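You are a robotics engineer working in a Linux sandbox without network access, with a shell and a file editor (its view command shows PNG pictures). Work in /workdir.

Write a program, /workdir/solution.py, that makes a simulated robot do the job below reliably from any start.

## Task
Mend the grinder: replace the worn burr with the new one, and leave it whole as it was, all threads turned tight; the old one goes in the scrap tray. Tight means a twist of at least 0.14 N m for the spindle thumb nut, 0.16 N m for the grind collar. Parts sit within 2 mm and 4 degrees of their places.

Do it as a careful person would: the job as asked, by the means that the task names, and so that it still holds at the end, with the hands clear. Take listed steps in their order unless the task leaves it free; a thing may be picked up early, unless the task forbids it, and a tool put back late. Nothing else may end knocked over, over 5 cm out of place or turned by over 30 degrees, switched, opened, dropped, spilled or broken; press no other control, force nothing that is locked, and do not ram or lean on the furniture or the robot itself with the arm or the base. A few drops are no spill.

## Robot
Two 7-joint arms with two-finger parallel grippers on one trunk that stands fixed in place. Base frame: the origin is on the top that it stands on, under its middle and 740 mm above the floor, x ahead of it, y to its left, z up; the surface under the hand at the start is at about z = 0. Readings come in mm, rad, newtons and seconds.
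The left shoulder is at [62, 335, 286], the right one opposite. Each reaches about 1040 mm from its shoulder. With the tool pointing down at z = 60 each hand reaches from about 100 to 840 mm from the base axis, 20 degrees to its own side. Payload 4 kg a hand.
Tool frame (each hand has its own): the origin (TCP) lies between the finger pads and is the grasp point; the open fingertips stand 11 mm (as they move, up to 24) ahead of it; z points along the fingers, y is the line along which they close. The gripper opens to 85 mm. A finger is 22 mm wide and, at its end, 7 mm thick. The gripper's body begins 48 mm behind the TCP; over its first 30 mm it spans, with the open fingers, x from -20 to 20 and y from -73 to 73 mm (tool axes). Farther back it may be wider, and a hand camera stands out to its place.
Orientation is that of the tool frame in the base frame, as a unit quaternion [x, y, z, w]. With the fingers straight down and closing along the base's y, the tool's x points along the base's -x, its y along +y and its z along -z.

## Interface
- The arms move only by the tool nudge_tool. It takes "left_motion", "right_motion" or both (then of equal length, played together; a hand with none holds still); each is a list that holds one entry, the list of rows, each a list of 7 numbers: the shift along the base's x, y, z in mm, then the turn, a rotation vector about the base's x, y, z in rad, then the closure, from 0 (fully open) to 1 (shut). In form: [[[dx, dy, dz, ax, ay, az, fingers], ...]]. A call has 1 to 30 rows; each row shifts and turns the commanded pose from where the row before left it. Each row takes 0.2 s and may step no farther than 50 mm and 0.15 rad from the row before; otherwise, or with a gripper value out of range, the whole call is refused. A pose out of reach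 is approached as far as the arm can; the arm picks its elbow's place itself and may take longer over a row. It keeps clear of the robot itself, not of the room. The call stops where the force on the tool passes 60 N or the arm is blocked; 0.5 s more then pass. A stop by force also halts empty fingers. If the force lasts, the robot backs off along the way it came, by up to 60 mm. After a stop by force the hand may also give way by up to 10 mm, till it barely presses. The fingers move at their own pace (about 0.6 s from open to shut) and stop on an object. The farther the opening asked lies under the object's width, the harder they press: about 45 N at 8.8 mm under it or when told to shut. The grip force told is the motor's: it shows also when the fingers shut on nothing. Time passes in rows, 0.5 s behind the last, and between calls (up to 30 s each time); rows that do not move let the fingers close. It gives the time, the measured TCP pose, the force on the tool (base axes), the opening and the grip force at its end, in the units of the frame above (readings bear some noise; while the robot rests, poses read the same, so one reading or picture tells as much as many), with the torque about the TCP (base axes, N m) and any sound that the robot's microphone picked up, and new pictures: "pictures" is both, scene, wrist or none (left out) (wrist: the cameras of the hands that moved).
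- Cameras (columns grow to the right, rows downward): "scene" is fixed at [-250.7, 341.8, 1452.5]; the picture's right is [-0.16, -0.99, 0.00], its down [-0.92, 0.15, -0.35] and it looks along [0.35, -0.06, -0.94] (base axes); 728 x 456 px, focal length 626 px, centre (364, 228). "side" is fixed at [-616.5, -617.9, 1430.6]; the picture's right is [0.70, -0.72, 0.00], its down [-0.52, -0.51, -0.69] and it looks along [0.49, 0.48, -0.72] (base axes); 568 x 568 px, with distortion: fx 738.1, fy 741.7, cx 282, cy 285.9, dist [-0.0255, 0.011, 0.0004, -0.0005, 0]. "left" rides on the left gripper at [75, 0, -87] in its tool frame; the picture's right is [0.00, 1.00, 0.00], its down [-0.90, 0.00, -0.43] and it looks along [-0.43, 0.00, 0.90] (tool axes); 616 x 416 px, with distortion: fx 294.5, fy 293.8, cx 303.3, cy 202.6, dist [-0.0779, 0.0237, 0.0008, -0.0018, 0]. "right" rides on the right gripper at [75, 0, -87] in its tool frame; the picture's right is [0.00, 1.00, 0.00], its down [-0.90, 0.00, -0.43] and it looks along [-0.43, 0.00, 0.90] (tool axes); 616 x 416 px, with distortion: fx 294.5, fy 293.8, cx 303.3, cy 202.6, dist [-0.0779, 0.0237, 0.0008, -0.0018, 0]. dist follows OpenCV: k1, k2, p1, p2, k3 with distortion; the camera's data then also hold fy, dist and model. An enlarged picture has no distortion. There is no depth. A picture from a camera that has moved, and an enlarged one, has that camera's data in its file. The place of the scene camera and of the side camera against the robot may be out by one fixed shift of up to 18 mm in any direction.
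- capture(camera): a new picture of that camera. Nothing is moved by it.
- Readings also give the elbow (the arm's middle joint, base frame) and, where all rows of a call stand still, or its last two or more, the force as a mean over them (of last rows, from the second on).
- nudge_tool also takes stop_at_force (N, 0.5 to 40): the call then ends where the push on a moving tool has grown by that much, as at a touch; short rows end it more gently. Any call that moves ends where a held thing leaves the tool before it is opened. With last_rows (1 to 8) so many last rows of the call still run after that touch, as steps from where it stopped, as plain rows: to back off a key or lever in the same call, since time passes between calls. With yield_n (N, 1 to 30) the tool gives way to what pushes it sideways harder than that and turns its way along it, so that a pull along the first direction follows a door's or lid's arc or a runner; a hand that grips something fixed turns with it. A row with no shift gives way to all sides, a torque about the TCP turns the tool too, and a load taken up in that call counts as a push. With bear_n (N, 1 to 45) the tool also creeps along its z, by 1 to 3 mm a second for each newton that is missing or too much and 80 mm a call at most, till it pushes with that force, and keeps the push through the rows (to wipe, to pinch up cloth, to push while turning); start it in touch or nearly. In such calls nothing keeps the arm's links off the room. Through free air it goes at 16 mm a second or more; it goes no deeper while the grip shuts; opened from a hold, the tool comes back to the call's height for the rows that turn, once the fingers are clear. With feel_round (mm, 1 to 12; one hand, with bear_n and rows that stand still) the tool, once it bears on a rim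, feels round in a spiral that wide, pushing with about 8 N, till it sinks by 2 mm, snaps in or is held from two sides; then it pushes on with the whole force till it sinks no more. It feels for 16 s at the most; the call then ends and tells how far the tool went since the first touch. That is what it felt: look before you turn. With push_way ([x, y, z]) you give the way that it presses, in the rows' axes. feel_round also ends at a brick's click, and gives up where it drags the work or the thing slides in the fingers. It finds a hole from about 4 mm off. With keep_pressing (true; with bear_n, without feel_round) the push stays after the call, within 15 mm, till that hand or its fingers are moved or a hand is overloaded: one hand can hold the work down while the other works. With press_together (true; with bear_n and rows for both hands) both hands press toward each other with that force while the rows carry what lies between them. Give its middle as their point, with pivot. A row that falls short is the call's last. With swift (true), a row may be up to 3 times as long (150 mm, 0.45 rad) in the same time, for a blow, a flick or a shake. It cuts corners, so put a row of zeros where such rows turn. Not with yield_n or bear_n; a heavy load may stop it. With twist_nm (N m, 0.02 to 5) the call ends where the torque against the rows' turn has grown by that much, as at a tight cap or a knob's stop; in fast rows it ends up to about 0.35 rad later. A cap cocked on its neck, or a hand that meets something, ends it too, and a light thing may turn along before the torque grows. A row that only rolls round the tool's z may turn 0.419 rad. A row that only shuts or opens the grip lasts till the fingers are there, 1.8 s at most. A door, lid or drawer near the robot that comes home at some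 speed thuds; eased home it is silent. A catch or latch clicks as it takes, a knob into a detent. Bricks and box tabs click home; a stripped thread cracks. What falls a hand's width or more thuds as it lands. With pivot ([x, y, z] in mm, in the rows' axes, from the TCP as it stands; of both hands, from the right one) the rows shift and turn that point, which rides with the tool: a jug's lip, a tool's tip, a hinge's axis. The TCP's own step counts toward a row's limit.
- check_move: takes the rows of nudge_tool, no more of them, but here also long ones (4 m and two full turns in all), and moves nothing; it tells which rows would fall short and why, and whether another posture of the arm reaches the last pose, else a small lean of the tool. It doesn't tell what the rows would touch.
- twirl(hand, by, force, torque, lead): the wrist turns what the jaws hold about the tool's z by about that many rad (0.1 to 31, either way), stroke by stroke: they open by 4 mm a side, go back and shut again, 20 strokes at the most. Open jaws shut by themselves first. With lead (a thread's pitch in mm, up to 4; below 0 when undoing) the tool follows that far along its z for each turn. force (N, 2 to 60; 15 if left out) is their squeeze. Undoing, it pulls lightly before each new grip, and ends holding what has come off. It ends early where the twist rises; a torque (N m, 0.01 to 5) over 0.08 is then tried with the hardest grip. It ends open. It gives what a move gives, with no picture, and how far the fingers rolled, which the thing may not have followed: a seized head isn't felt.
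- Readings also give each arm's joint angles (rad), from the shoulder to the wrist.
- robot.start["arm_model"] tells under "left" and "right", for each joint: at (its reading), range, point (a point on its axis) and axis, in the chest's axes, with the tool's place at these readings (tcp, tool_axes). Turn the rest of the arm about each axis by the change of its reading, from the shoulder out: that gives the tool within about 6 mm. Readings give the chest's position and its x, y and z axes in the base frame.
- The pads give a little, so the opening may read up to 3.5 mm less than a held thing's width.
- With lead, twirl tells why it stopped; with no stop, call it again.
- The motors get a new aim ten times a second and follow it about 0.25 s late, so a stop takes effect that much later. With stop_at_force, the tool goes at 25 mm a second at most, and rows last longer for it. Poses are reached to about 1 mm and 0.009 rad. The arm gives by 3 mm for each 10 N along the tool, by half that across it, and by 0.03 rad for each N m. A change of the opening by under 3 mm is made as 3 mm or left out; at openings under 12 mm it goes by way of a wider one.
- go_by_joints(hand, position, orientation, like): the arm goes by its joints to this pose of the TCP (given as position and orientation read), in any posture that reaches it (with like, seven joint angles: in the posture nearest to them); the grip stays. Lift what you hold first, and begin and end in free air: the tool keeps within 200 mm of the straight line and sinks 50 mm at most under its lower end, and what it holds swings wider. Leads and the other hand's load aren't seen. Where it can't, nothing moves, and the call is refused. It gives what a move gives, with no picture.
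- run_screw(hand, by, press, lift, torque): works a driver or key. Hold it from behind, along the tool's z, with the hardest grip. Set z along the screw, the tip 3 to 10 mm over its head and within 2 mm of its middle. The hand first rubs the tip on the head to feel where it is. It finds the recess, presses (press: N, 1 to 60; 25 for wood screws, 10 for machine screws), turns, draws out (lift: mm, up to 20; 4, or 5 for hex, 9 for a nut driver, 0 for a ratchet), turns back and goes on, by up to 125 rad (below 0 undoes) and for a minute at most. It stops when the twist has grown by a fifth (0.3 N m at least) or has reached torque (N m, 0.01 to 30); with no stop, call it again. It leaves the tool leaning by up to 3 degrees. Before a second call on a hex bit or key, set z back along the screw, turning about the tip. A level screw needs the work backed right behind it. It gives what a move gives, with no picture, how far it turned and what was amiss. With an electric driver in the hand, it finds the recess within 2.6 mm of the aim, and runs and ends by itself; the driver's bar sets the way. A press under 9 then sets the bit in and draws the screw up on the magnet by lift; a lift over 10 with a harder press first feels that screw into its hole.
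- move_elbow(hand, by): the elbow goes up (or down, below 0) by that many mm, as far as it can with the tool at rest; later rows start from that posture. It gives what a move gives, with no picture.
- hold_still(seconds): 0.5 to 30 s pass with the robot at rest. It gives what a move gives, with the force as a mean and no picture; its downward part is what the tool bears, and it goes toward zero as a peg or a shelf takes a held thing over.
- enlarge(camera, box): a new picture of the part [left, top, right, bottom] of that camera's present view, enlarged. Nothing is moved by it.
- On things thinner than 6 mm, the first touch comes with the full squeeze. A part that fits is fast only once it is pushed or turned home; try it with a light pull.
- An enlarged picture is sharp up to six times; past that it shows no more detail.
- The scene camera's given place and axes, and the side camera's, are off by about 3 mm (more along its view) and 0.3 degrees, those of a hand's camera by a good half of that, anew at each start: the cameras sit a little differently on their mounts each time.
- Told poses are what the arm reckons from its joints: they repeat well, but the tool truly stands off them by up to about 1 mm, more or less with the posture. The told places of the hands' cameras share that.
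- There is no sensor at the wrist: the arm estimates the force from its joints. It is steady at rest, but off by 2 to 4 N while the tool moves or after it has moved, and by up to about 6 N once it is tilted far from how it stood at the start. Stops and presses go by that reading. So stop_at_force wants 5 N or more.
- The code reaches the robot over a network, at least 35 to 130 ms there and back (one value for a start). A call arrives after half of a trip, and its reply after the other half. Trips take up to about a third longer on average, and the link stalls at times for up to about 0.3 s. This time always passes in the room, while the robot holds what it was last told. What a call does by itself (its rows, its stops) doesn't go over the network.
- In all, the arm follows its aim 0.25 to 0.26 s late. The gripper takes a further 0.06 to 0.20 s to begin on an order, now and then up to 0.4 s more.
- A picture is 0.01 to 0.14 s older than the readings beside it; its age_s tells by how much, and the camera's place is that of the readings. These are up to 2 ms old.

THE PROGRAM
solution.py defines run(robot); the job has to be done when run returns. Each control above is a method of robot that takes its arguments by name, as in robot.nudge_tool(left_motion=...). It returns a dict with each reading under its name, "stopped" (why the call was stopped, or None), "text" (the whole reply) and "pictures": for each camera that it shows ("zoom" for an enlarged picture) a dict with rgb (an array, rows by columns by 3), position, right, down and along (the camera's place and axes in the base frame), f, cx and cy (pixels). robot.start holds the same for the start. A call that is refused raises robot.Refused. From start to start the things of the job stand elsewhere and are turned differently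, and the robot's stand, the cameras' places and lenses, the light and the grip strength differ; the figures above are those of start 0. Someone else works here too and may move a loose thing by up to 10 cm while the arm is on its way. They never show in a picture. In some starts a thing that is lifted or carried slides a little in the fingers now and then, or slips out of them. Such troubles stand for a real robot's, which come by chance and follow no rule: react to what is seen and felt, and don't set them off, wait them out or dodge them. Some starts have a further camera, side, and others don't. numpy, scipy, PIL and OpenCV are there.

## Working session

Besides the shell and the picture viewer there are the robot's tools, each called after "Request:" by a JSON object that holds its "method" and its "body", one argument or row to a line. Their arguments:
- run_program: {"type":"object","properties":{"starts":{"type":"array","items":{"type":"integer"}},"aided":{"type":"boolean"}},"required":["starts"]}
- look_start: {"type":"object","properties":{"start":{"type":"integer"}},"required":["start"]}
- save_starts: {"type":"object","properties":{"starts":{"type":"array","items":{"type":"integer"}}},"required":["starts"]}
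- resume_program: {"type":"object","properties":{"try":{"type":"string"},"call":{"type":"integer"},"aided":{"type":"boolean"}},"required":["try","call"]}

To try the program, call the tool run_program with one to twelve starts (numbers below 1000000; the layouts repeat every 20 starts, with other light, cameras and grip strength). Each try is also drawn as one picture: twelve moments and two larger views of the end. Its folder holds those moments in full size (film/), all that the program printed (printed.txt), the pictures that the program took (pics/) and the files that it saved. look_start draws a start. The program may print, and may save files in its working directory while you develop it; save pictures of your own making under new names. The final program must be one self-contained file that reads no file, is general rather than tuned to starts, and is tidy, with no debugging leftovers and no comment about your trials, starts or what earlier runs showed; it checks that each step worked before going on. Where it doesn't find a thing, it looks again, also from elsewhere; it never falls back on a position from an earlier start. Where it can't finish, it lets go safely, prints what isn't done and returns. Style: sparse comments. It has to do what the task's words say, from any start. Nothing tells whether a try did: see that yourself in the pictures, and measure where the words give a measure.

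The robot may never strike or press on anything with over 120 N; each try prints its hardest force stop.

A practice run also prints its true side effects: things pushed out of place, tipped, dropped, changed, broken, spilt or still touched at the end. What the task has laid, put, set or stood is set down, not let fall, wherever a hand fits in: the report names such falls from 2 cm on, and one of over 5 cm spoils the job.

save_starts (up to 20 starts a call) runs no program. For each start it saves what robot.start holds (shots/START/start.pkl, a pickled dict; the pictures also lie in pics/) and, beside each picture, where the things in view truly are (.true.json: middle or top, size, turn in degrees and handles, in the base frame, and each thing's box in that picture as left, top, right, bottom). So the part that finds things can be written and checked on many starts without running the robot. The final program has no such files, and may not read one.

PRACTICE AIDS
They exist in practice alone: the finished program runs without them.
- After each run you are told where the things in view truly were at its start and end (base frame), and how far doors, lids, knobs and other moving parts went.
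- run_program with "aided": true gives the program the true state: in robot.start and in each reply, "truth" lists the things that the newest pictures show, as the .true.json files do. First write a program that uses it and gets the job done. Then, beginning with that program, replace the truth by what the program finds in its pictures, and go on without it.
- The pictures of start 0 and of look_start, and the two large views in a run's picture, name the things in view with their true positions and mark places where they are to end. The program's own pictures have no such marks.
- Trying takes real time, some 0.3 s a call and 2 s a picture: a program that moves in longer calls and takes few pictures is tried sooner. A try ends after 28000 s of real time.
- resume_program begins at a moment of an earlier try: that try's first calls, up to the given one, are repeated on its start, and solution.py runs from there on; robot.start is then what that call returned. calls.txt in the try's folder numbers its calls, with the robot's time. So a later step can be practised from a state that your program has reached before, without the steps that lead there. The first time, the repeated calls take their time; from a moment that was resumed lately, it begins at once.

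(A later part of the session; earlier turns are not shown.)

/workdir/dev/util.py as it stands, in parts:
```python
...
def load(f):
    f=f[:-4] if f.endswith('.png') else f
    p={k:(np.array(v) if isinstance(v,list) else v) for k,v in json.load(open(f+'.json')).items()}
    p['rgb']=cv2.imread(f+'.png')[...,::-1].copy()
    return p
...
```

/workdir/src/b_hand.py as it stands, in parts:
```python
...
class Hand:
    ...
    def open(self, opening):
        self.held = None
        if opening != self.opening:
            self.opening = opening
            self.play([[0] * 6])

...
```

```bash
cd /workdir && cat src/c_job.py
```

```text
NECK = Part("neck", 121, 37, 24.5, 6.5, ((24.5, 0), (21.5, 0)), 0, 0, 0, 0)
LOOK = np.array([45.0, 0.0, 72.0])  # where a face lies in the tool's axes to be measured
ROLLS = np.array(sorted(np.arange(-8, 9) * 0.32, key=abs))
STROKE = 1.55
TALL = 280.0
TRAY_FLOOR = 4.0


class Job:
    def __init__(self, robot):
        self.robot = robot
        self.hands = [Hand(robot, "right"), Hand(robot, "left")]
        self.hand = self.hands[0]
        self.parts = grinder_parts()
        *self.covers, self.worn, self.new = self.parts
        self.seen_bare = np.zeros(GRID.shape[:2], bool)
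        self.axis = None
        self.tray = None

    # The table

    def note(self, view):
        """Adds to the map. The places of the high, fixed cameras are less sure."""
        bare = ndimage.binary_opening(view.plan(view.colours["table"]) > 0.7, iterations=2)
        self.seen_bare |= ndimage.binary_erosion(bare, iterations=5) if view.origin[2] > 750 else bare
        return view

    def overviews(self):
        cameras = [name for name in ("scene", "side") if name in self.robot.start["pictures"]]
        return [self.note(View(self.robot.capture(camera=name)["pictures"][name])) for name in cameras]

    def edge_distance(self):
        patches, count = ndimage.label(self.seen_bare)
        sizes = ndimage.sum_labels(self.seen_bare, patches, range(count + 1))
        cells = np.argwhere(sizes[patches] > 0.1 * sizes.max())[:, ::-1]
        table = cv2.fillConvexPoly(np.zeros(patches.shape, np.uint8), cv2.convexHull(cells), 1)
        return ndimage.distance_transform_edt(table) * CELL

    def in_tray(self, points, margin):
        middle, long = self.tray
        return (np.abs((points - middle) @ np.array([long, [-long[1], long[0]]]).T) < TRAY_SIDES / 2 + margin).all(-1)

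    def heights(self, without=None):
        """How high things may stand in each cell; what was never seen as bare table counts as tall."""
        covered = ~self.seen_bare
        heights = np.zeros(covered.shape)
        known = [(apart(GRID, [0, 0]) < 55, 100), ((np.abs(GRID) < [88, 34]).all(-1), 100)]
        if self.axis is not None:
            distance = apart(GRID, self.axis)
            known += [(distance < 150, 14), ((distance < 95) & ndimage.binary_erosion(covered, iterations=2), 123)]
            heights[distance < 60] = 123
            heights[distance < 34] = max(p.seat + p.height for p in self.parts + [NECK] if p.fitted)
        if self.tray:
            known.append((self.in_tray(GRID, 15), 26))
            heights[self.in_tray(GRID, 0)] = 26
        known += [(apart(GRID, p.foot) < p.radius + 25, 0) for p in self.parts if p.foot is not None and not p.fitted]
        for area, height in known:
            heights[area & covered] = np.maximum(heights[area & covered], height)
        rest = ~self.seen_bare & ~np.any([area for area, _ in known], axis=0)
        heights[ndimage.binary_opening(rest, np.ones((11, 11)))] = TALL
        for part in self.parts:
            if part.foot is not None and not part.fitted and part not in (without, self.hand.held):
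                area = apart(GRID, part.foot) < part.radius + 2
                heights[area] = np.maximum(heights[area], part.foot[2] + part.height)
        heights[(np.abs(GRID) < [76, 27]).all(-1)] = 97
        heights[apart(GRID, [-30, 0]) < 30] = 900
        return np.where(self.edge_distance() > 0, heights, TALL)

    def clearance(self, heights, stance, outline, hand=None):
        point, turn = (hand or self.hand).pose(stance)
        points = point + turn.apply(outline)
        return (points[:, 2] - heights[tuple(cell_of(points))]).min()

    # Moving about

    def route(self, goal, hand=None):
        """Up, across at a safe height, and down."""
        hand = hand or self.hand
        heights = ndimage.maximum_filter(self.heights(), 7)
        outline = hand.underside(max(hand.width, hand.opening), hand.held)
        across = np.linspace(hand.now(), goal, 25)
        across[:, 2] = across[:, 2].max()
        across[:, 2] += max(0, 12 - min(self.clearance(heights, s, outline, hand) for s in across))
        return across[0], across[-1], goal

    def travel(self, goal, hand=None):
        hand = hand or self.hand
        for stance in self.route(goal, hand):
            if np.abs((stance - hand.now()) * [400, 1, 1, 100, 100, 100]).max() > 2:
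                hand.go(stance)

    def choose_roll(self, part, foot, rolls=ROLLS):
        """A roll at which the hand can look at the part there and get its fingers round it."""
        hand = self.hand
        heights = ndimage.maximum_filter(self.heights(without=part), 3)
        outline = hand.underside(part.opening)
        for roll in rolls:
            look = hand.over(foot + part.face * UP, roll, LOOK)
            grip = hand.over(foot + part.grip * UP, roll)
            if min(self.clearance(heights, s, outline) for s in (look, grip)) > 0.5:
                top, end, _ = self.route(look)
                if hand.reaches([*np.linspace(top, end, 8), look, grip]):
                    return roll
        return None

    def hover(self, point, z=240.0):
        """A picture from well above a point."""
        hand = self.hand
        goal = hand.over(at_height(point, z), 0)
        goal[1] = np.clip(goal[1], 290, 600)
        heights = ndimage.maximum_filter(self.heights(), 7)
        goal[2] += max(0, 12 - self.clearance(heights, goal, hand.underside(85, hand.held)))
        self.travel(goal)
        return self.note(hand.view())

    def measure(self, part, foot, roll, reach=12):
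        """The part's foot, if it is where it should be, and the height that its size in the picture tells."""
        face = foot + part.face * UP
        self.travel(self.hand.over(face, roll, LOOK))
        view = self.hand.close_up(face, part.radius + reach + 2)
        centre, _, support = view.find_face(part, face, reach)
        if support < 0.55 or abs(centre[2] - face[2]) > 9:
            return None
        return view.hit((centre - view.origin)[None], face)[0] - part.face * UP, centre[2] - part.face

    # Getting ready

    def likely(self, views, colour, z, radius):
        found = [blob for view in views for blob in view.blobs(colour, z, radius)]
        places = []
        while found:
            weights = [sum(s * s for q, s in found if apart(p, q) < 35) for p, _ in found]
            best = found[int(np.argmax(weights))][0]
            points, scores = zip(*[(q, s) for q, s in found if apart(best, q) < 35])
            places.append(np.average(points, 0, np.power(scores, 4)))
            found = [(q, s) for q, s in found if apart(best, q) >= 35]
        return places

    def stand_aside(self, hand):
        room = self.edge_distance()
        other = next(h for h in self.hands if h is not hand)
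        busy = [other.shoulder, self.axis, (other.shoulder + self.axis) / 2]
        stances = [np.array([b, 320, 500, np.clip(hand.now()[3], -1.5, 1.5), 0, 0]) for b in np.arange(-1.5, 1.6, 0.1)]

        def merit(stance):
            point = hand.pose(stance)[0]
            return min(apart(busy, point).min(), 480) + 3 * min(room[tuple(cell_of(point))], 150) - 20 * abs(stance[0])

        self.travel(max(stances, key=merit), hand)

    def get_ready(self):
        views = [self.note(View(picture)) for picture in self.robot.start["pictures"].values()]
        lid = self.covers[0]
        self.tray = next(filter(None, (view.tray() for view in views)), None)
        burrs = self.likely(views, "gold", 14, self.new.radius)
        if burrs:
            self.new.foot = at_height(burrs[0], 0)
        for place in self.likely(views, "timber", lid.seat + lid.face, lid.radius)[:3]:
            self.axis = place
            self.hands.sort(key=lambda hand: not 330 < apart(hand.shoulder, place) < 650)
            self.hand = self.hands[0]
            self.stand_aside(self.hands[1])
            found = self.measure(lid, at_height(place, lid.seat), 0, reach=25)
            if found:
                self.calibrate(lid, found[0])
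                self.overviews()
                return
        raise Setback("the grinder is not to be seen")

    def calibrate(self, part, foot):
        """Finds the camera's error on its mount from views of one part at three rolls."""
        hand = self.hand
        system, seen = [], []
        for roll in (-STROKE, STROKE, 0):
            found = self.measure(part, foot, roll)
            if not found:
                raise Setback(f"the {part.name} is not to be seen")
            self.note(hand.view())
            system.append(np.c_[np.eye(2), hand.turn.as_matrix()[:2, :2]])
            seen.append(found[0][:2])
        solution = np.linalg.lstsq(np.vstack(system), np.hstack(seen), rcond=None)[0]
        self.axis = solution[:2]
        hand.camera_error[:2] += solution[2:]

    # Picking up and setting down

    def grasp(self, part, roll):
        hand = self.hand
        hand.open(part.opening)
        hand.go(hand.over(at_height(part.foot, hand.aim[2]), roll))
        hand.go(hand.over(part.foot + (part.height + 30) * UP, roll))
        if hand.feel_to(part.foot[2] + part.grip, 9, step=5):
            raise Setback(f"the fingers met something at the {part.name}")
        hand.grip(part)

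    def take_off(self, part):
        hand = self.hand
        hand.open(part.opening)
        found = self.measure(part, at_height(self.axis, part.seat), 0)
        if not found:
            raise Setback(f"the {part.name} is not to be seen on the grinder")
        part.foot, part.home = found
        self.grasp(part, 0)
        if part.pitch:
            self.unscrew(part)
        part.fitted = False
        if hand.feel_to(hand.at[2] + 8, 40, step=4):
            raise Setback(f"the {part.name} sticks")
        hand.rise(part.seat + part.entry + part.grip + 12)

    def pick_up(self, part):
        hand = self.hand
        hand.open(part.opening)
        for place in self.guesses(part):
            roll = self.choose_roll(part, place, np.r_[part.heading, ROLLS])
            found = roll is not None and self.measure(part, place, roll, reach=22)
            if found and apart(found[0], place) > 4:
                found = self.measure(part, found[0], roll)
            if found:
                part.foot = found[0]
                self.grasp(part, roll)
                return
        raise Setback(f"the {part.name} is not to be found")

    def guesses(self, part):
        if part.foot is not None and part is not self.new:
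            yield part.foot
        for vantage in (part.foot, self.axis):
            if vantage is not None:
                view = self.hover(vantage)
                places = view.circle_peaks(part, at_height(vantage, part.face), 160)
                if part is self.new:
                    places = self.likely([view], "gold", 14, part.radius)
                for place in places:
                    yield at_height(place, 0)

    def set_down(self, part, foot, roll):
        hand = self.hand
        self.travel(hand.over(foot + (part.grip + 16) * UP, roll))
        if not hand.feel_to(foot[2] + part.grip - 12, 6):
            raise Setback(f"the {part.name} met nothing to stand on")
        part.foot, part.heading = at_height(hand.at, foot[2]), roll
        hand.open(part.opening)
        hand.rise(foot[2] + part.height + 40)

    def park(self, part):
        hand = self.hand
        room = ndimage.distance_transform_edt(self.seen_bare & (self.heights() == 0)) * CELL
        reach = apart(GRID, hand.shoulder)
        cost = (apart(GRID, self.axis) + np.abs(reach - 440) + 5 * np.maximum(90 - room, 0)
                + 3 * np.maximum(140 - self.edge_distance(), 0) + 3 * np.maximum(220 - apart(GRID, [0, 0]), 0))
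        cost[(room < part.radius + 20) | (reach < 320) | (reach > 620)] = np.inf
        for _ in range(12):
            if np.isinf(cost.min()):
                break
            spot = at_height(GRID.reshape(-1, 2)[cost.argmin()], 0)
            cost[apart(GRID, spot) < 40] = np.inf
            roll = self.choose_roll(part, spot, ROLLS[:9])
            if roll is not None and self.is_bare(spot, part, roll):
                return self.set_down(part, spot, roll)
        raise Setback(f"there is no room for the {part.name}")

    def is_bare(self, spot, part, roll):
        self.travel(self.hand.over(spot + 90 * UP, roll, LOOK))
        view = self.note(self.hand.view())
        return view.plan(view.colours["table"])[apart(GRID, spot) < part.radius + 10].mean() > 0.97

    def find_tray(self):
        for vantage in ([self.tray[0]] if self.tray else []) + [self.axis]:
            found = self.hover(vantage).tray() or next(filter(None, (v.tray() for v in self.overviews())), None)
            if found:
                self.tray = found
                if apart(found[0], vantage) < 30:
                    return
        raise Setback("the scrap tray is not to be seen")

    def scrap(self, part):
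        self.find_tray()
        spot = at_height(self.tray[0], TRAY_FLOOR)
        self.set_down(part, spot, 0)
        self.find_tray()
        if not self.in_tray(part.foot[:2], -part.radius):
            raise Setback(f"the {part.name} is not in the tray")

    # Threads

    def regrip(self, part, z, roll):
        hand = self.hand
        hand.open(part.width + 10)
        rows = hand.rolling(roll - hand.now()[3])
        hand.play(rows + [[*(at_height(part.foot, z) - hand.aim), 0, 0, 0]])
        hand.grip(part)

    def unscrew(self, part):
        hand = self.hand
        z = hand.aim[2]
        for _ in range(24):
            start, before = hand.now()[3], hand.at[2]
            angle, lead = STROKE - start, part.pitch / (2 * np.pi)
            pull = [[0, 0, 1.5, 0, 0, 0]] * 2
            if hand.play(hand.rolling(angle, angle * lead + 1) + pull, twist_nm=0.7):
                hand.play(pull)
            risen = (hand.now()[3] - start) * lead
            if hand.at[2] > before + risen + 2:
                return
            z += risen
            hand.play([[0, 0, hand.at[2] - hand.aim[2], 0, 0, 0]])
            self.regrip(part, z, -STROKE)
        raise Setback(f"the {part.name} does not come off")

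    def screw_on(self, part):
        hand = self.hand
        z = hand.at[2]
        for _ in range(24):
            start = hand.now()[3]
            angle, lead = -STROKE - start, part.pitch / (2 * np.pi)
            stopped = hand.play(hand.rolling(angle, angle * lead - 0.5, 0.39 if part.radius < 15 else 0.2), twist_nm=0.3)
            z = max(z + (hand.now()[3] - start) * lead, part.seat + part.grip)
            if stopped and self.tighten(part, z):
                return
            self.regrip(part, z, STROKE)
        raise Setback(f"the {part.name} does not turn tight")

    def twists(self, count, step=0.04):
        readings = []
        for _ in range(count):
            self.hand.play(self.hand.rolling(-step))
            readings.append(self.hand.moment[2])
        return readings

    def tighten(self, part, z):
        hand = self.hand
        hand.open(part.width + 10)
        hand.play(hand.rolling(0.6 - hand.now()[3]) + [[*(at_height(part.foot, z) - hand.aim), 0, 0, 0]])
        idle = np.mean(self.twists(8))
        hand.grip(part)
        readings = []
        for _ in range(8):
            readings += self.twists(3)
            if len(readings) >= 6 and np.mean(readings[-6:]) - idle > part.tight + 0.1:
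                return True
        return False

    # Putting together

    def in_hand(self, part):
        """Where the part's face shows between the fingers, in the tool's axes."""
        hand = self.hand
        face = hand.at + (part.face - part.grip) * UP
        view = hand.close_up(face, part.radius + 8)
        centre, _, support = view.find_face(part, face, 8)
        return hand.to_tool(view.hit((centre - view.origin)[None], face)[0]) if support > 0.3 else np.full(3, np.nan)

    def put_on(self, part, below):
        hand = self.hand
        offset = hand.to_tool(part.foot) * [1, 0, 0]
        as_gripped = self.in_hand(part)
        found = self.measure(below, at_height(self.axis, below.seat), 0)
        if not found:
            raise Setback(f"the {below.name} is not to be seen on the grinder")
        if below is not self.new:
            self.axis = found[0][:2]
        if not apart(self.in_hand(part), as_gripped) < 0.8:
            self.park(part)
            raise Setback(f"the {part.name} slid in the fingers")
        seat = at_height(self.axis, part.seat + part.grip)
        hand.go(hand.over(at_height(seat, hand.aim[2]), 0, offset))
        hand.go(hand.over(seat + (part.entry + 10) * UP, 0, offset))
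        hand.feel_to(seat[2] - 3, 6)
        gap = hand.at[2] - seat[2]
        if gap > 1.5 + 7 * part.pitch:
            hand.rise(seat[2] + part.entry + 12)
            self.park(part)
            raise Setback(f"the {part.name} does not go on")
        part.foot, part.fitted = at_height(self.axis, part.seat), True
        if part.pitch:
            self.screw_on(part)
        hand.open(part.opening)
        hand.rise(part.seat + part.height + 40)
        found = self.measure(part, part.foot, 0)
        if not found:
            raise Setback(f"the {part.name} is not to be seen on the grinder")

    # The whole job

    def remove(self, part):
        if part.fitted:
            self.take_off(part)
        elif not self.hand.held:
            self.pick_up(part)
        (self.scrap if part is self.worn else self.park)(part)

    def fit(self, part, below):
        if not self.hand.held:
            self.pick_up(part)
        self.put_on(part, below)

    def steps(self):
        steps = [("find the grinder", self.get_ready, ())]
        steps += [(f"take off the {part.name}", self.remove, (part,)) for part in self.covers + [self.worn]]
        order = [NECK, self.new] + self.covers[::-1]
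        return steps + [(f"fit the {part.name}", self.fit, (part, below)) for below, part in zip(order, order[1:])]

    def attempt(self, step, arguments):
        for _ in range(3):
            try:
                step(*arguments)
                return True
            except Setback as setback:
                print(f"Setback: {setback}")
                if not self.hand.held:
                    self.hand.open(min(self.hand.width + 14, 85))
                self.hand.rise(self.hand.at[2] + 50)
        return False

    def mend(self, first=0):
        steps = self.steps()[first:]
        while steps and self.attempt(*steps[0][1:]):
            steps.pop(0)
        self.hand.rise(350)
        print("Not done: " + ", ".join(step[0] for step in steps) if steps else "The grinder is mended.")


def run(robot):
    Job(robot).mend()
```

```bash
cd /workdir && cat dev/build.py dev/shim.py dev/cfg.py dev/t_map.py dev/layouts.py
```

```text
import sys,glob
# build.py final | dev [stop] | resume RUN_DIR_PREFIX step [stop]
src=''.join(open(f).read() for f in sorted(glob.glob('/workdir/src/*.py')))
mode=sys.argv[1]
if mode!='final':
    res=''; stop=99
    if mode=='resume':
        d=glob.glob('/workdir/runs/'+sys.argv[2]+'*')[0]
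        res=open(glob.glob(d+'/**/state%02d.txt'%int(sys.argv[3]),recursive=True)[0]).read()
        import pickle,zlib,base64
        print(d,'call',pickle.loads(zlib.decompress(base64.b64decode(res)))['n'])
        if len(sys.argv)>4: stop=int(sys.argv[4])
    elif len(sys.argv)>2: stop=int(sys.argv[2])
    src+=f'\nRESUME={res!r}\nSTOP={stop}\n'+open('/workdir/dev/cfg.py').read()+open('/workdir/dev/shim.py').read()
compile(src,'solution.py','exec')
open('/workdir/solution.py','w').write(src)


# ---- dev shim ----
import pickle, base64, zlib, time, traceback
np.set_printoptions(suppress=True, precision=2, linewidth=250)
NAMES = {'timber hopper lid': 'lid', 'amber bean hopper': 'hopper', 'grind collar': 'collar', 'outer burr ring': 'ring', 'spindle thumb nut': 'nut', 'worn burr': 'worn burr', 'new burr': 'new burr', 'scrap tray': 'tray', 'decaf grinder body': 'body', 'grinder leaflet': 'leaflet'}
class Spy:
    def __init__(s, robot, n=0):
        s._r, s.start, s.n, s.t, s.last, s.known = robot, robot.start, n, 0, robot.start, {}
        s.truth(robot.start)
    def truth(s, r):
        for t in r.get('truth', []) or []:
            n = NAMES.get(t['name'])
            if not n: continue
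            v = (t['centre'], t['tilt'], t['yaw'])
            o = s.known.get(n)
            if o is None or np.abs(np.subtract(o[0], v[0])).max() > 0.5 or abs(o[1] - v[1]) > 1:
                print('        TRUTH', n, *v); s.known[n] = v
    def __getattr__(s, name):
        def call(**k):
            s.n += 1
            r = getattr(s._r, name)(**k)
            s.t = r.get('t', s.t)
            h = next((x for x in ('left', 'right') if x + '_motion' in k), k.get('hand'))
            extra = [l for l in r['text'].split('\n') if not l.startswith(('left', 'right', 'chest', 't:', 'stops so', 'truth'))]
            if name == 'check_move':
                print(f'    #{s.n} check', r['text'][:200].replace('\n', ' | '))
            elif h:
                rows = np.array(k[h + '_motion'][0]) if h + '_motion' in k else np.zeros((1, 7))
                print(f'    #{s.n} t{s.t:.1f} {h[0]} n{len(rows)} d{rows[:, :3].sum(0).round(1)} a{rows[:, 5].sum():.2f} o{85 - 85 * rows[-1, 6]:.0f}', {a: b for a, b in k.items() if 'motion' not in a} or '', '->', r[h + '_position'], 'w', r[h + '_width'], 'g', r[h + '_gripper_force'], 'F', r[h + '_contact_force'], 'Mz', r[h + '_moment'][2], 'q7', r[h + '_joint angles'][6], [e[:150] for e in extra] or '')
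            else:
                print(f'    #{s.n} t{s.t:.1f} {name}', k)
            s.truth(r)
            return r
        return call
def _show(v):
    if isinstance(v, Part): return v.name
    if isinstance(v, View): return 'view'
    if isinstance(v, (tuple, list)): return '(' + ' '.join(map(_show, v)) + ')'
    if isinstance(v, float): return f'{v:.2f}'
    return str(v)
def _trace(cls, name, before=False):
    f = getattr(cls, name, None)
    if f is None: return
    def g(self, *a, **k):
        if before: print('  >', name, _show(a)[:100])
        r = f(self, *a, **k)
        if not before or r is not None: print('  <', name, _show(a)[:100], '=', _show(r)[:300])
        return r
    setattr(cls, name, g)
for _n in TRACE_AFTER: _trace(Job, _n)
for _n in TRACE_BEFORE: _trace(Job, _n, True)
_trace(View, 'find_face'); _trace(View, 'tray')
def _state(job):
    return dict(parts=[dict(p.__dict__) for p in job.parts], job={k: v for k, v in job.__dict__.items() if k not in ('attempt', 'robot', 'hands', 'hand', 'parts', 'covers', 'worn', 'new')},
                hands=[{k: v for k, v in h.__dict__.items() if k not in ('robot', 'held', 'lens')} | {'lens': {k: (v if k != 'rgb' else v[..., :0]) for k, v in h.lens.__dict__.items()}} for h in job.hands], main=job.hand.name, n=job.robot.n)
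def run(robot):
    spy = Spy(robot)
    first = 0
    if RESUME:
        st = pickle.loads(zlib.decompress(base64.b64decode(RESUME)))
        first, spy.n = st['step'], st['n']
        job = Job.__new__(Job); job.robot = spy; job.__dict__.update(st['job'])
        job.parts = grinder_parts(); *job.covers, job.worn, job.new = job.parts
        for p, d in zip(job.parts, st['parts']):
            for k in STATE_FIELDS:
                if k in d: setattr(p, k, d[k])
        job.hands = []
        for d in st['hands']:
            h = Hand.__new__(Hand); h.__dict__.update(d); h.robot = spy; h.held = None
            h.lens = View.__new__(View); h.lens.__dict__.update(d['lens']); job.hands.append(h)
        job.hand = next(h for h in job.hands if h.name == st['main'])
        spy.start = dict(robot.start, pictures={'scene': None})
    else:
        job = Job(spy)
    attempt = job.attempt; count = [first]
    def wrapped(*a):
        print('STEP', count[0], job.steps()[count[0]][0], 'call', spy.n, 't', spy.t, 'cpu', round(time.process_time(), 1))
        open(f'state{count[0]:02d}.txt', 'w').write(base64.b64encode(zlib.compress(pickle.dumps(dict(_state(job), step=count[0])))).decode())
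        if count[0] >= STOP: raise SystemError('stop')
        count[0] += 1
        r = attempt(*a)
        if count[0] == 1: print('  camera', job.hand.camera_error, 'axis', job.axis)
        return r
    job.attempt = wrapped
    try:
        job.mend(first)
    except SystemError: pass
    except Exception: print(traceback.format_exc())
    print('END call', spy.n, 't', spy.t, 'cpu', round(time.process_time(), 1))
TRACE_AFTER = ['measure', 'choose_roll', 'in_hand', 'twists', 'is_bare', 'tighten']
TRACE_BEFORE = ['grasp', 'unscrew', 'screw_on', 'set_down', 'hover', 'put_on', 'park', 'pick_up', 'scrap']
STATE_FIELDS = ['foot', 'fitted', 'home', 'heading']
import sys,pickle,json,glob,time,numpy as np,cv2
np.set_printoptions(suppress=True,precision=2,linewidth=200)
exec(''.join(open(f).read() for f in sorted(glob.glob('src/*.py'))))
class Fake:
    def __init__(s,st): s.start=st; s.st=dict(st)
    def nudge_tool(s,**k):
        for h in ('left','right'):
            if h+'_motion' in k:
                p=np.array(s.st[h+'_position']); R=Rotation.from_quat(s.st[h+'_orientation'])
                for r in k[h+'_motion'][0]:
                    assert np.linalg.norm(r[:3])<=50 and np.linalg.norm(r[3:6])<=0.15,r
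                    p=p+r[:3]; R=Rotation.from_rotvec(r[3:6])*R
                s.st[h+'_position']=p; s.st[h+'_orientation']=R.as_quat()
                q=list(s.st[h+'_joint angles']); q[6]*=0.5; s.st[h+"_joint angles"]=q
        return s.st
    def check_move(s,**k): return {'text':'every row is in reach'}
ims=[]
for n in range(20):
    s=pickle.load(open(f'shots/{n}/start.pkl','rb'))
    j=Job(Fake(s)); j.measure=lambda p,f,r,reach=0:(f,0); j.calibrate=lambda *a:None; j.overviews=lambda:None
    t0=time.time(); j.get_ready()
    j.is_bare=lambda *a:True
    def sd(p,f,r): p.foot=f; p.heading=r; p.fitted=False
    j.set_down=sd
    for p in j.covers:
        try: j.park(p)
        except Setback as e: print(n,e)
    print(n,j.hand.name,j.hands[1].at,[p.heading for p in j.covers],'burr roll',j.choose_roll(j.new,j.new.foot),round(time.time()-t0,1))
    h=j.heights(); im=cv2.applyColorMap(np.clip(np.sqrt(h)*14,0,255).astype(np.uint8),cv2.COLORMAP_TURBO)
    for hh in j.hands:
        cv2.circle(im,tuple(cell_of(hh.shoulder)[::-1].tolist()),8,(255,255,255),1)
    cv2.circle(im,tuple(cell_of(j.hands[1].at)[::-1].tolist()),15,(255,0,255),2)
    im=im[::-1,::-1].copy(); cv2.putText(im,str(n),(5,20),0,.7,(0,255,255),2); ims.append(im)
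cv2.imwrite('v/m.png',np.vstack([np.hstack(ims[i:i+4]) for i in range(0,20,4)]))
import pickle,json,glob,numpy as np,cv2
ims=[]
for n in range(20):
    s=pickle.load(open(f'shots/{n}/start.pkl','rb'))
    T={}
    for f in glob.glob(f'shots/{n}/pics/*.true.json'):
        j=json.load(open(f))
        for t in (j if isinstance(j,list) else j['things']): T[t['name']]=t
    g=lambda k:(T[k].get('centre') or T[k].get('top'), T[k].get('yaw')) if k in T else None
    print(n,list(s['pictures']),'lid',g('timber hopper lid'),'burr',g('new burr'),'tray',g('scrap tray'),'leaf',g('grinder leaflet'),'L',s['left_position'],'R',s['right_position'])
    ims.append(cv2.resize(s['pictures']['scene']['rgb'][...,::-1],(485,304),interpolation=cv2.INTER_AREA))
    cv2.putText(ims[-1],str(n),(5,20),0,.7,(0,255,255),2)
cv2.imwrite('v/m.png',np.vstack([np.hstack(ims[i:i+4]) for i in range(0,20,4)]))
```

```bash
cd /workdir && python3 dev/layouts.py && ls runs | tail -30
```

```text
0 ['scene', 'right', 'left', 'side'] lid ([212.0, 174.0, 215.0], -78.0) burr ([86.0, -58.0, 11.0], 42.0) tray ([268.0, 15.0, 13.0], 2.0) leaf ([352.0, 534.0, 133.0], -91.0) L [424.3, 461.3, 409.4] R [456.9, 51.7, 361.9]
1 ['scene', 'right', 'left', 'side'] lid ([234.0, 204.0, 215.0], -83.0) burr ([150.0, 27.0, 11.0], 151.0) tray ([278.0, -83.0, 13.0], -83.0) leaf None L [306.3, 342.9, 462.9] R [376.0, 17.9, 362.1]
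2 ['scene', 'right', 'left', 'side'] lid ([328.0, 124.0, 215.0], -85.0) burr ([400.0, 22.0, 11.0], 121.0) tray None leaf ([548.0, 340.0, 133.0], -77.0) L [332.0, 176.5, 406.3] R [373.3, -47.7, 448.8]
3 ['scene', 'right', 'left', 'side'] lid ([267.0, 247.0, 215.0], -88.0) burr ([6.0, 111.0, 11.0], 68.0) tray ([286.0, -43.0, 13.0], -88.0) leaf ([408.0, 607.0, 133.0], -88.0) L [302.0, 451.9, 444.2] R [456.7, 55.6, 363.3]
4 ['scene', 'right', 'left', 'side'] lid ([343.0, 28.0, 215.0], -99.0) burr ([96.0, -75.0, 11.0], 89.0) tray ([313.0, -157.0, 13.0], -30.0) leaf None L [367.8, 79.6, 414.3] R [320.0, -197.3, 442.4]
5 ['scene', 'right', 'left', 'side'] lid ([341.0, 191.0, 215.0], -79.0) burr ([233.0, -6.0, 11.0], 176.0) tray ([407.0, -92.0, 13.0], -79.0) leaf None L [283.8, 245.6, 434.9] R [373.1, -48.8, 443.2]
6 ['scene', 'right', 'left', 'side'] lid ([372.0, 185.0, 215.0], -90.0) burr ([163.0, 18.0, 11.0], 30.0) tray ([393.0, 30.0, 13.0], -31.0) leaf ([599.0, 534.0, 133.0], -82.0) L [373.8, 394.5, 446.9] R [372.9, -46.6, 405.2]
7 ['scene', 'right', 'left', 'side'] lid ([275.0, 60.0, 215.0], -91.0) burr ([120.0, -21.0, 11.0], 128.0) tray None leaf None L [364.3, 93.9, 362.3] R [332.2, -176.4, 484.5]
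8 ['scene', 'right', 'left', 'side'] lid ([282.0, 66.0, 215.0], -103.0) burr ([126.0, -1.0, 11.0], -83.0) tray None leaf ([505.0, 332.0, 133.0], -97.0) L [320.9, 196.9, 463.8] R [363.0, -99.9, 385.2]
9 ['scene', 'right', 'left', 'side'] lid ([347.0, 181.0, 215.0], -84.0) burr ([433.0, 79.0, 11.0], -116.0) tray ([298.0, -85.0, 13.0], -129.0) leaf ([580.0, 414.0, 133.0], -76.0) L [397.7, 370.8, 436.7] R [369.2, -70.9, 362.5]
10 ['scene', 'right', 'left', 'side'] lid ([252.0, 204.0, 215.0], -76.0) burr ([146.0, 46.0, 11.0], -58.0) tray ([330.0, -75.0, 13.0], -76.0) leaf None L [246.1, 284.3, 479.2] R [376.2, 7.5, 441.7]
11 ['scene', 'right', 'left', 'side'] lid ([550.0, -103.0, 215.0], 175.0) burr ([509.0, 121.0, 11.0], -140.0) tray None leaf None L [352.7, 130.9, 441.7] R [323.4, -192.6, 466.1]
12 ['scene', 'right', 'left', 'side'] lid ([144.0, 84.0, 215.0], 15.0) burr ([337.0, -59.0, 11.0], 134.0) tray ([422.0, 167.0, 13.0], 15.0) leaf None L [382.2, 257.3, 386.3] R [457.1, -51.4, 362.3]
13 ['scene', 'right', 'left', 'side'] lid ([318.0, 146.0, 215.0], -102.0) burr ([144.0, 69.0, 11.0], 100.0) tray ([269.0, -140.0, 13.0], -102.0) leaf None L [316.1, 205.5, 398.8] R [367.5, -81.3, 411.2]
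14 ['scene', 'right', 'left', 'side'] lid ([294.0, 134.0, 215.0], -90.0) burr ([226.0, -18.0, 11.0], -80.0) tray ([303.0, -156.0, 13.0], -90.0) leaf None L [327.1, 185.4, 463.9] R [362.7, -97.6, 362.7]
15 ['scene', 'right', 'left', 'side'] lid ([383.0, 131.0, 215.0], -103.0) burr ([278.0, 22.0, 11.0], 9.0) tray ([328.0, -154.0, 13.0], -103.0) leaf None L [327.1, 185.8, 491.2] R [453.0, -77.9, 362.4]
16 ['scene', 'right', 'left', 'side'] lid ([273.0, 81.0, 215.0], -85.0) burr ([215.0, -80.0, 11.0], 120.0) tray ([311.0, -207.0, 13.0], -85.0) leaf ([452.0, 413.0, 133.0], -84.0) L [350.4, 137.6, 414.1] R [348.0, -140.1, 443.7]
17 ['scene', 'right', 'left', 'side'] lid ([411.0, 117.0, 215.0], -104.0) burr ([263.0, -59.0, 11.0], 96.0) tray ([383.0, -44.0, 13.0], 75.0) leaf None L [304.8, 220.4, 422.1] R [357.8, -113.9, 416.2]
18 ['scene', 'right', 'left', 'side'] lid ([387.0, 119.0, 215.0], -120.0) burr ([197.0, 104.0, 11.0], -66.0) tray ([250.0, -137.0, 13.0], -120.0) leaf None L [327.5, 184.5, 475.5] R [367.0, -83.3, 435.3]
19 ['scene', 'right', 'left', 'side'] lid ([251.0, 130.0, 215.0], -90.0) burr ([287.0, 2.0, 11.0], 112.0) tray None leaf ([504.0, 381.0, 133.0], -92.0) L [321.5, 195.2, 449.6] R [372.8, -51.2, 456.8]
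005_start14
006_start14
007_start14
008_start14
009_start14
010_start14
011_start14
012_start14
013_start14
014_start14
015_start20
015_start23
015_start24
015_start27
015_start31
015_start32
016_start34
017_start34
018_start40
018_start41
018_start42
018_start43
018_start44
018_start45
018_start46
018_start47
018_start48
018_start49
018_start51
018_start52
```

View /workdir/v/m.png

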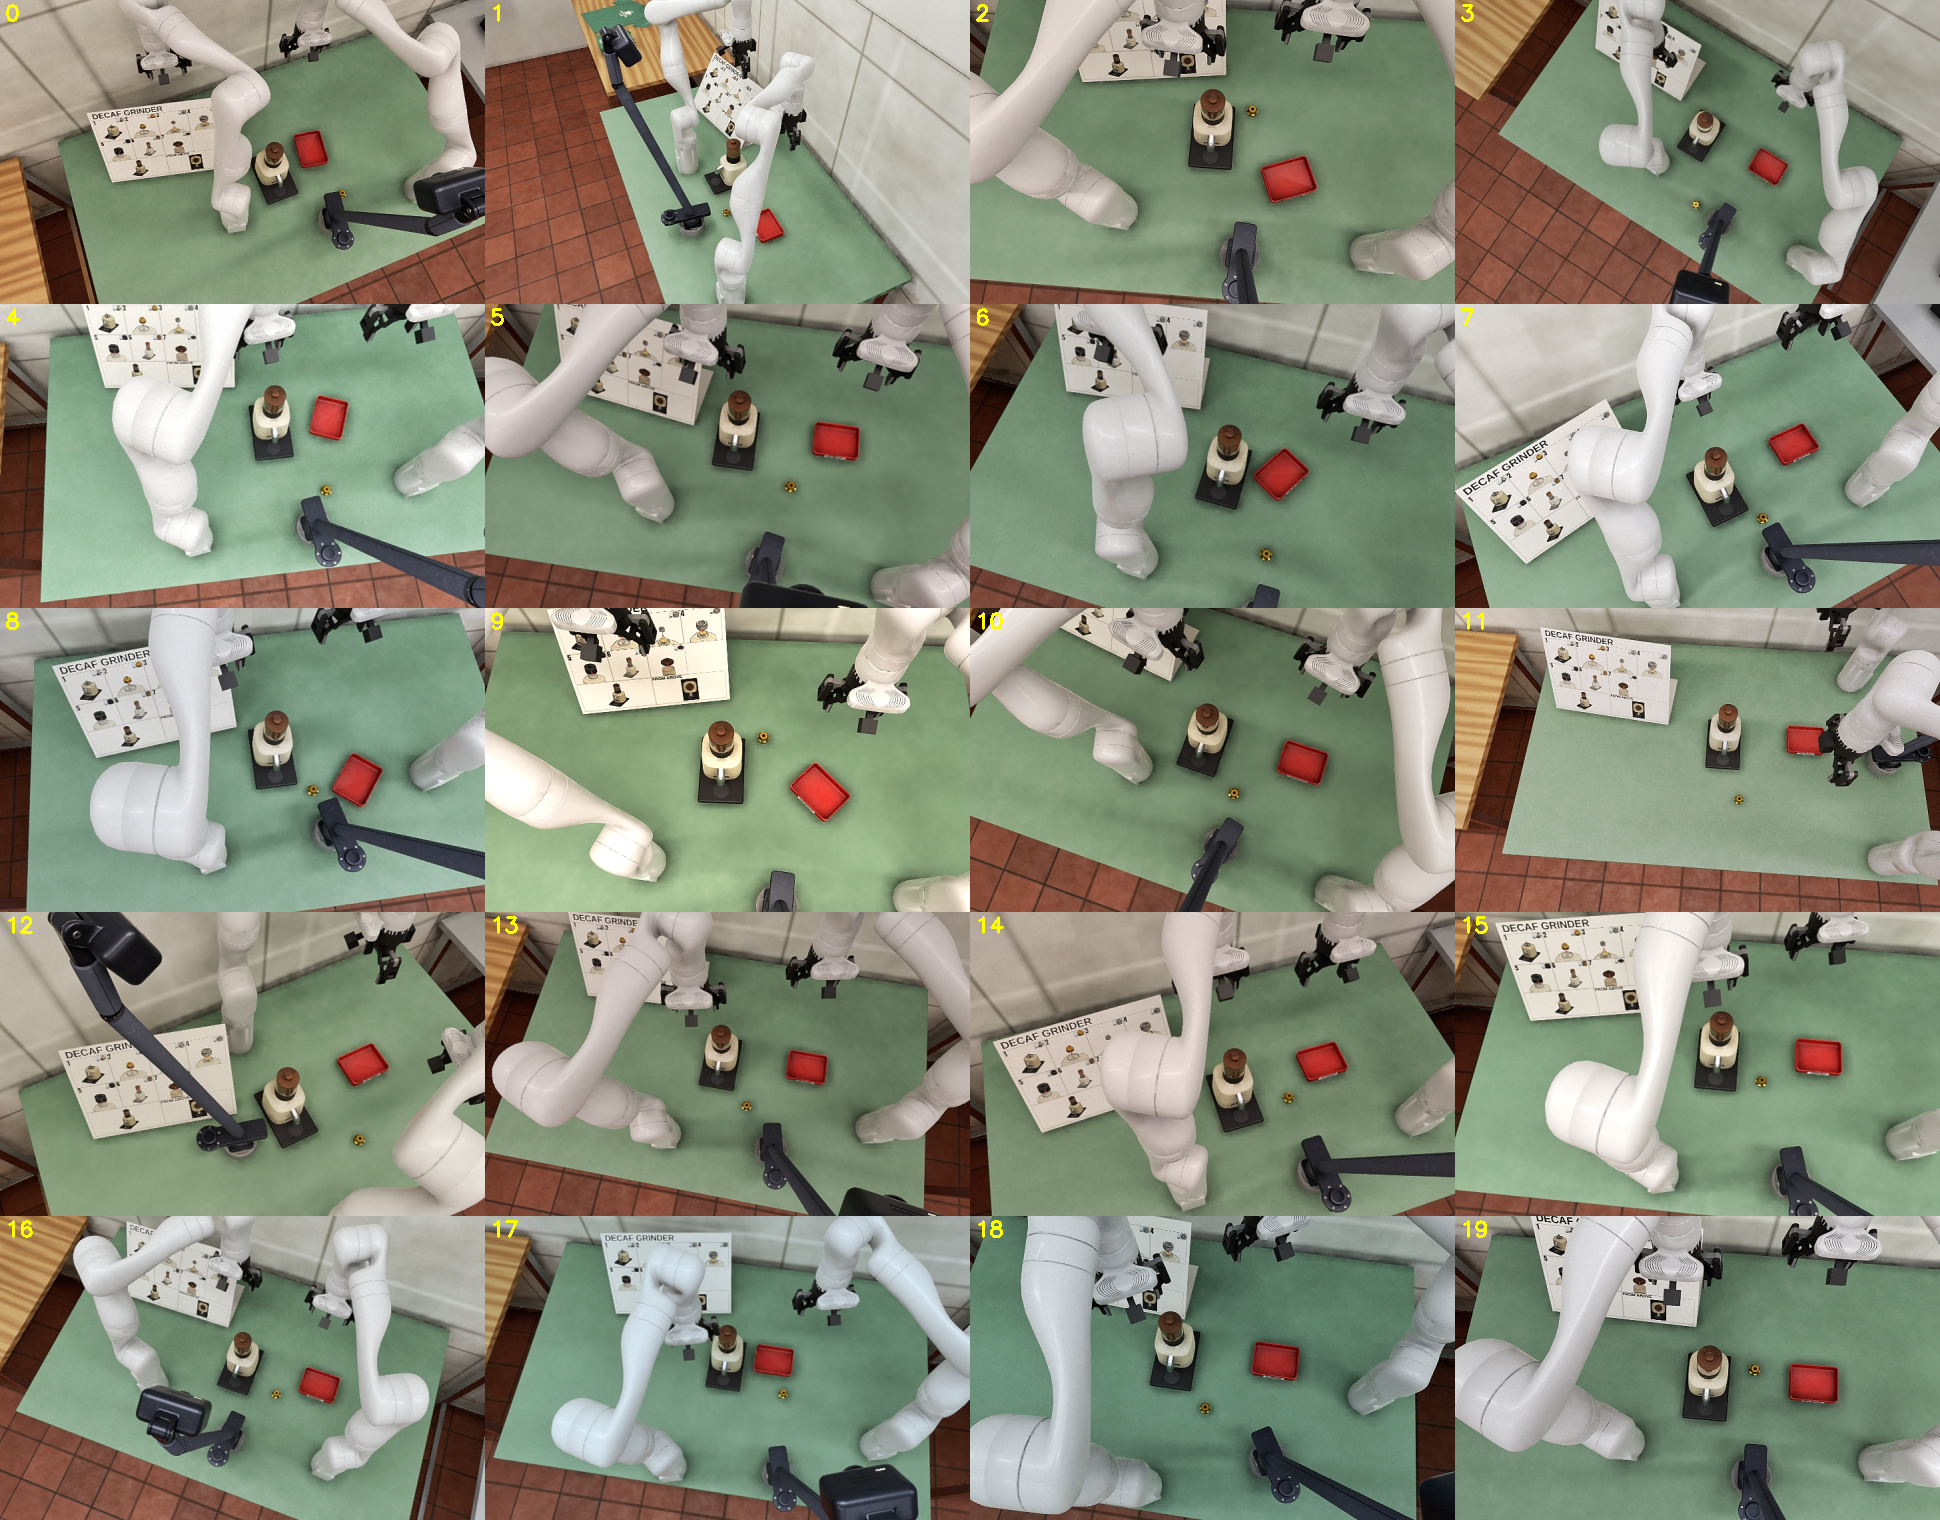

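```bash
cd /workdir && for s in 40 41 43 52; do echo "== $s"; grep -B4 -m1 "falls short" runs/018_start$s/printed.txt | cut -c1-260; done; python3 - <<'E'
import pickle
s=pickle.load(open('shots/0/start.pkl','rb'))
print(s['arm_model']['right']); print(s['arm_model']['left']['point']); print(s.keys())
E
```

```text
== 40
STEP 4 take off the ring call 104 t 150.4 cpu 4.9
    #105 t151.4 r n1 d[0. 0. 0.] a0.00 o64  -> [0.2, 216.0, 76.2] w 64.8 g 0.1 F [0.0, 2.0, -1.8] Mz -0.1 q7 0.014 
    #106 t153.1 r n5 d[ -0.   0. 146.] a0.00 o64  -> [-0.4, 215.6, 222.1] w 64.8 g 0.0 F [0.1, 0.8, -1.6] Mz -0.2 q7 0.134 
    #107 t153.9 r n9 d[198.4 -85.   -0. ] a-1.04 o64  -> [3.5, 215.8, 222.8] w 64.8 g 0.0 F [0.3, 0.5, -1.8] Mz 0.01 q7 0.133 
Setback: the right arm falls short
== 41
STEP 5 take off the nut call 124 t 176.1 cpu 6.2
    #125 t177.3 r n1 d[0. 0. 0.] a0.00 o34  -> [24.8, 198.9, 67.0] w 34.0 g 0.0 F [-0.2, 0.3, 1.0] Mz -0.04 q7 -0.042 
    #126 t179.0 r n5 d[ -0.    0.  167.9] a0.00 o34  -> [24.4, 198.1, 235.3] w 34.0 g 0.0 F [0.9, 1.3, -0.1] Mz 0.01 q7 0.099 
    #127 t180.0 r n9 d[195.6 -38.3  -0. ] a-1.02 o34  -> [44.2, 198.7, 235.0] w 34.0 g 0.1 F [-0.1, 1.2, 1.4] Mz -0.03 q7 0.047 
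Setback: the right arm falls short
== 43
    #206 t318.3 r n2 d[-0.   0.  28.2] a-0.00 o34  -> [71.9, 208.3, 54.2] w 34.3 g 0.0 F [0.4, 1.4, -1.2] Mz -0.13 q7 0.6 
STEP 6 take off the worn burr call 206 t 318.3 cpu 7.1
    #207 t319.3 r n1 d[0. 0. 0.] a0.00 o46  -> [71.8, 208.4, 54.2] w 46.5 g 0.0 F [-0.1, 2.0, 0.3] Mz -0.09 q7 0.592 
    #208 t320.8 r n5 d[ -0.    0.  167.1] a-0.00 o46  -> [71.9, 208.4, 144.5] w 46.5 g 0.1 F [0.5, 2.9, -1.6] Mz -0.04 q7 0.663 
Setback: the right arm falls short
== 52
    #100 t148.9 r n4 d[ 0.  -0.  88.2] a0.00 o45  -> [155.8, 203.2, 249.4] w 58.5 g 36.4 F [-0.8, 2.0, -3.0] Mz 0.13 q7 -0.34 
        TRUTH collar [156.0, 203.0, 242.0] 0 2.0
    #101 t150.2 r n3 d[ 7.8 44.4  0.1] a-0.00 o45  -> [162.0, 234.8, 248.8] w 58.5 g 37.0 F [-1.9, 0.9, 0.6] Mz 0.11 q7 -0.321 
        TRUTH collar [162.0, 235.0, 241.0] 0 2.0
Setback: the right arm falls short
{'at': [0.72798, 0.60825, -0.08535, 0.83723, 0.04922, 1.69838, 2.34921], 'range': [[-3.05433, 3.05433], [-2.19911, 2.19911], [-3.05433, 3.05433], [0.03491, 2.53073], [-3.05433, 3.05433], [-2.04204, 2.04204], [-3.05433, 3.05433]], 'point': [[60.0, -330.0, -128.3], [63.6, -334.0, 0.0], [157.6, -258.8, 172.7], [242.8, -174.4, 345.7], [383.4, -22.8, 372.3], [457.1, 52.1, 385.7], [456.9, 52.1, 218.3]], 'axis': [[0.0, 0.0, 1.0], [-0.6653, 0.7466, 0.0], [-0.4266, -0.3802, -0.8207], [-0.7151, 0.6973, 0.0487], [-0.6969, -0.7059, -0.1265], [-0.7116, 0.7026, 0.0], [0.0005, 0.0006, 1.0]], 'slides': [False, False, False, False, False, False, False], 'tcp': [456.9, 52.1, 76.2], 'tool_axes': [[-1.0, 0.0006, 0.0005], [0.0006, 1.0, -0.0006], [-0.0005, -0.0006, -1.0]]}
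[[60.0, 330.0, -128.3], [62.4, 334.8, 0.0], [111.2, 318.1, 204.1], [160.8, 290.6, 406.8], [336.0, 402.5, 423.7], [423.3, 461.7, 433.0], [423.8, 461.6, 265.6]]
dict_keys(['stopped', 'text', 't', 'left_position', 'left_orientation', 'left_contact_force', 'left_moment', 'left_width', 'left_gripper_force', 'left_joint angles', 'left_elbow', 'right_position', 'right_orientation', 'right_contact_force', 'right_moment', 'right_width', 'right_gripper_force', 'right_joint angles', 'right_elbow', 'chest position', 'chest axes', 'pictures', 'arm_model'])
```

```bash
cd /workdir && ls runs/018_start44 runs/018_start44/pics | head -40; grep STEP runs/018_start44/printed.txt; grep -n "END" runs/018_start44/printed.txt; grep -B12 -A6 -m1 "slipped" runs/018_start49/printed.txt | cut -c1-260
```

```text
runs/018_start44:
calls.txt
film
film.png
pics
printed.txt
solution.py
state00.txt
state01.txt
state02.txt
state03.txt
state04.txt
state05.txt
state06.txt
state07.txt
state08.txt
state09.txt
state10.txt
state11.txt
state12.txt

runs/018_start44/pics:
000_left.json
000_left.png
000_right.json
000_right.png
000_scene.json
000_scene.png
000_side.json
000_side.png
007_zoom.json
007_zoom.png
009_zoom.json
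009_zoom.png
010_right.json
010_right.png
013_zoom.json
013_zoom.png
014_right.json
014_right.png
STEP 0 find the grinder call 0 t 0 cpu 0.4
STEP 1 take off the lid call 16 t 24.9 cpu 2.6
STEP 2 take off the hopper call 33 t 44.1 cpu 3.3
STEP 3 take off the collar call 53 t 69.6 cpu 4.1
STEP 4 take off the ring call 104 t 149.4 cpu 5.3
STEP 5 take off the nut call 123 t 172.4 cpu 6.5
STEP 6 take off the worn burr call 203 t 309.5 cpu 7.7
STEP 7 fit the new burr call 224 t 335.3 cpu 8.7
STEP 8 fit the nut call 247 t 361.5 cpu 10.6
STEP 9 fit the ring call 385 t 540.3 cpu 12.4
STEP 10 fit the collar call 407 t 566.3 cpu 13.8
STEP 11 fit the hopper call 474 t 664.8 cpu 15.5
STEP 12 fit the lid call 521 t 716.9 cpu 18.4
889:END call 551 t 748.7 cpu 20.2
    #205 t333.4 r n1 d[0. 0. 0.] a0.00 o46  -> [352.0, 55.7, 54.7] w 45.4 g 0.1 F [0.6, -0.1, 0.2] Mz -0.21 q7 -0.89 
    #206 t335.4 r n5 d[  0.   -0.  164.9] a0.00 o46  -> [351.8, 56.0, 220.1] w 45.4 g 0.1 F [1.8, 2.4, 1.0] Mz -0.09 q7 -0.728 
    #207 t337.1 r n5 d[-26.2  85.2  -0. ] a0.45 o46  -> [325.7, 141.6, 219.1] w 45.4 g 0.0 F [0.5, 0.6, 1.1] Mz -0.02 q7 -0.429 
    #208 t337.1 enlarge {'camera': 'right', 'box': [221, 71, 384, 181]}
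  < find_face (worn burr [347.49 180.55 148.  ] 12) = ([348.25 180.39 146.89] [0. 0. 1.] 1.00)
  < measure (worn burr [347.49 180.55 126.  ] 0) = ([348.35 180.56 126.  ] 124.89)
  > grasp (worn burr 0)
    #209 t338.7 r n3 d[22.7 39.3  0. ] a-0.00 o46  -> [347.7, 181.2, 219.7] w 45.4 g 0.0 F [-1.3, -0.1, 0.7] Mz -0.11 q7 -0.37 
    #210 t339.7 r n2 d[  0.1  -0.1 -41.8] a0.00 o46  -> [348.5, 180.9, 178.6] w 45.4 g 0.0 F [0.0, 1.2, 1.1] Mz -0.06 q7 -0.407 
    #211 t341.6 r n6 d[  0.    0.  -25.6] a0.00 o46 {'stop_at_force': 9} -> [348.5, 180.6, 152.3] w 45.4 g 0.0 F [1.7, 2.3, -1.0] Mz 0.19 q7 -0.421 
    #212 t342.8 r n1 d[0. 0. 0.] a0.00 o18  -> [348.6, 180.6, 152.4] w 32.0 g 34.7 F [1.6, 1.9, -0.9] Mz 0.19 q7 -0.421 
    #213 t343.8 r n2 d[0.  0.  7.9] a0.00 o18 {'stop_at_force': 40} -> [348.8, 180.6, 163.3] w 25.9 g 25.8 F [-1.3, -0.3, 5.7] Mz -0.27 q7 -0.414 
Setback: the worn burr slipped out of the fingers
    #214 t345.5 r n1 d[0. 0. 0.] a0.00 o40  -> [348.2, 181.7, 167.1] w 40.3 g 0.1 F [1.3, 1.2, -0.7] Mz 0.01 q7 -0.415 
        TRUTH worn burr [347.0, 181.0, 137.0] 0 -76.0
    #215 t346.9 r n3 d[-0.   0.  56.7] a-0.00 o40  -> [348.4, 180.4, 216.6] w 40.3 g 0.2 F [-1.2, 0.1, -0.2] Mz -0.22 q7 -0.374 
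  > pick_up (worn burr)
    #216 t348.1 r n1 d[0. 0. 0.] a0.00 o46  -> [348.2, 180.4, 216.5] w 46.4 g 0.0 F [-0.1, -0.5, 0.0] Mz -0.12 q7 -0.361 
  < choose_roll (worn burr [348.8 180.6   0. ] [ 0.    0.   -0.32  0.32 -0.64  0.64 -0.96  0.96 -1.28  1.28 -1.6   1 = None
```

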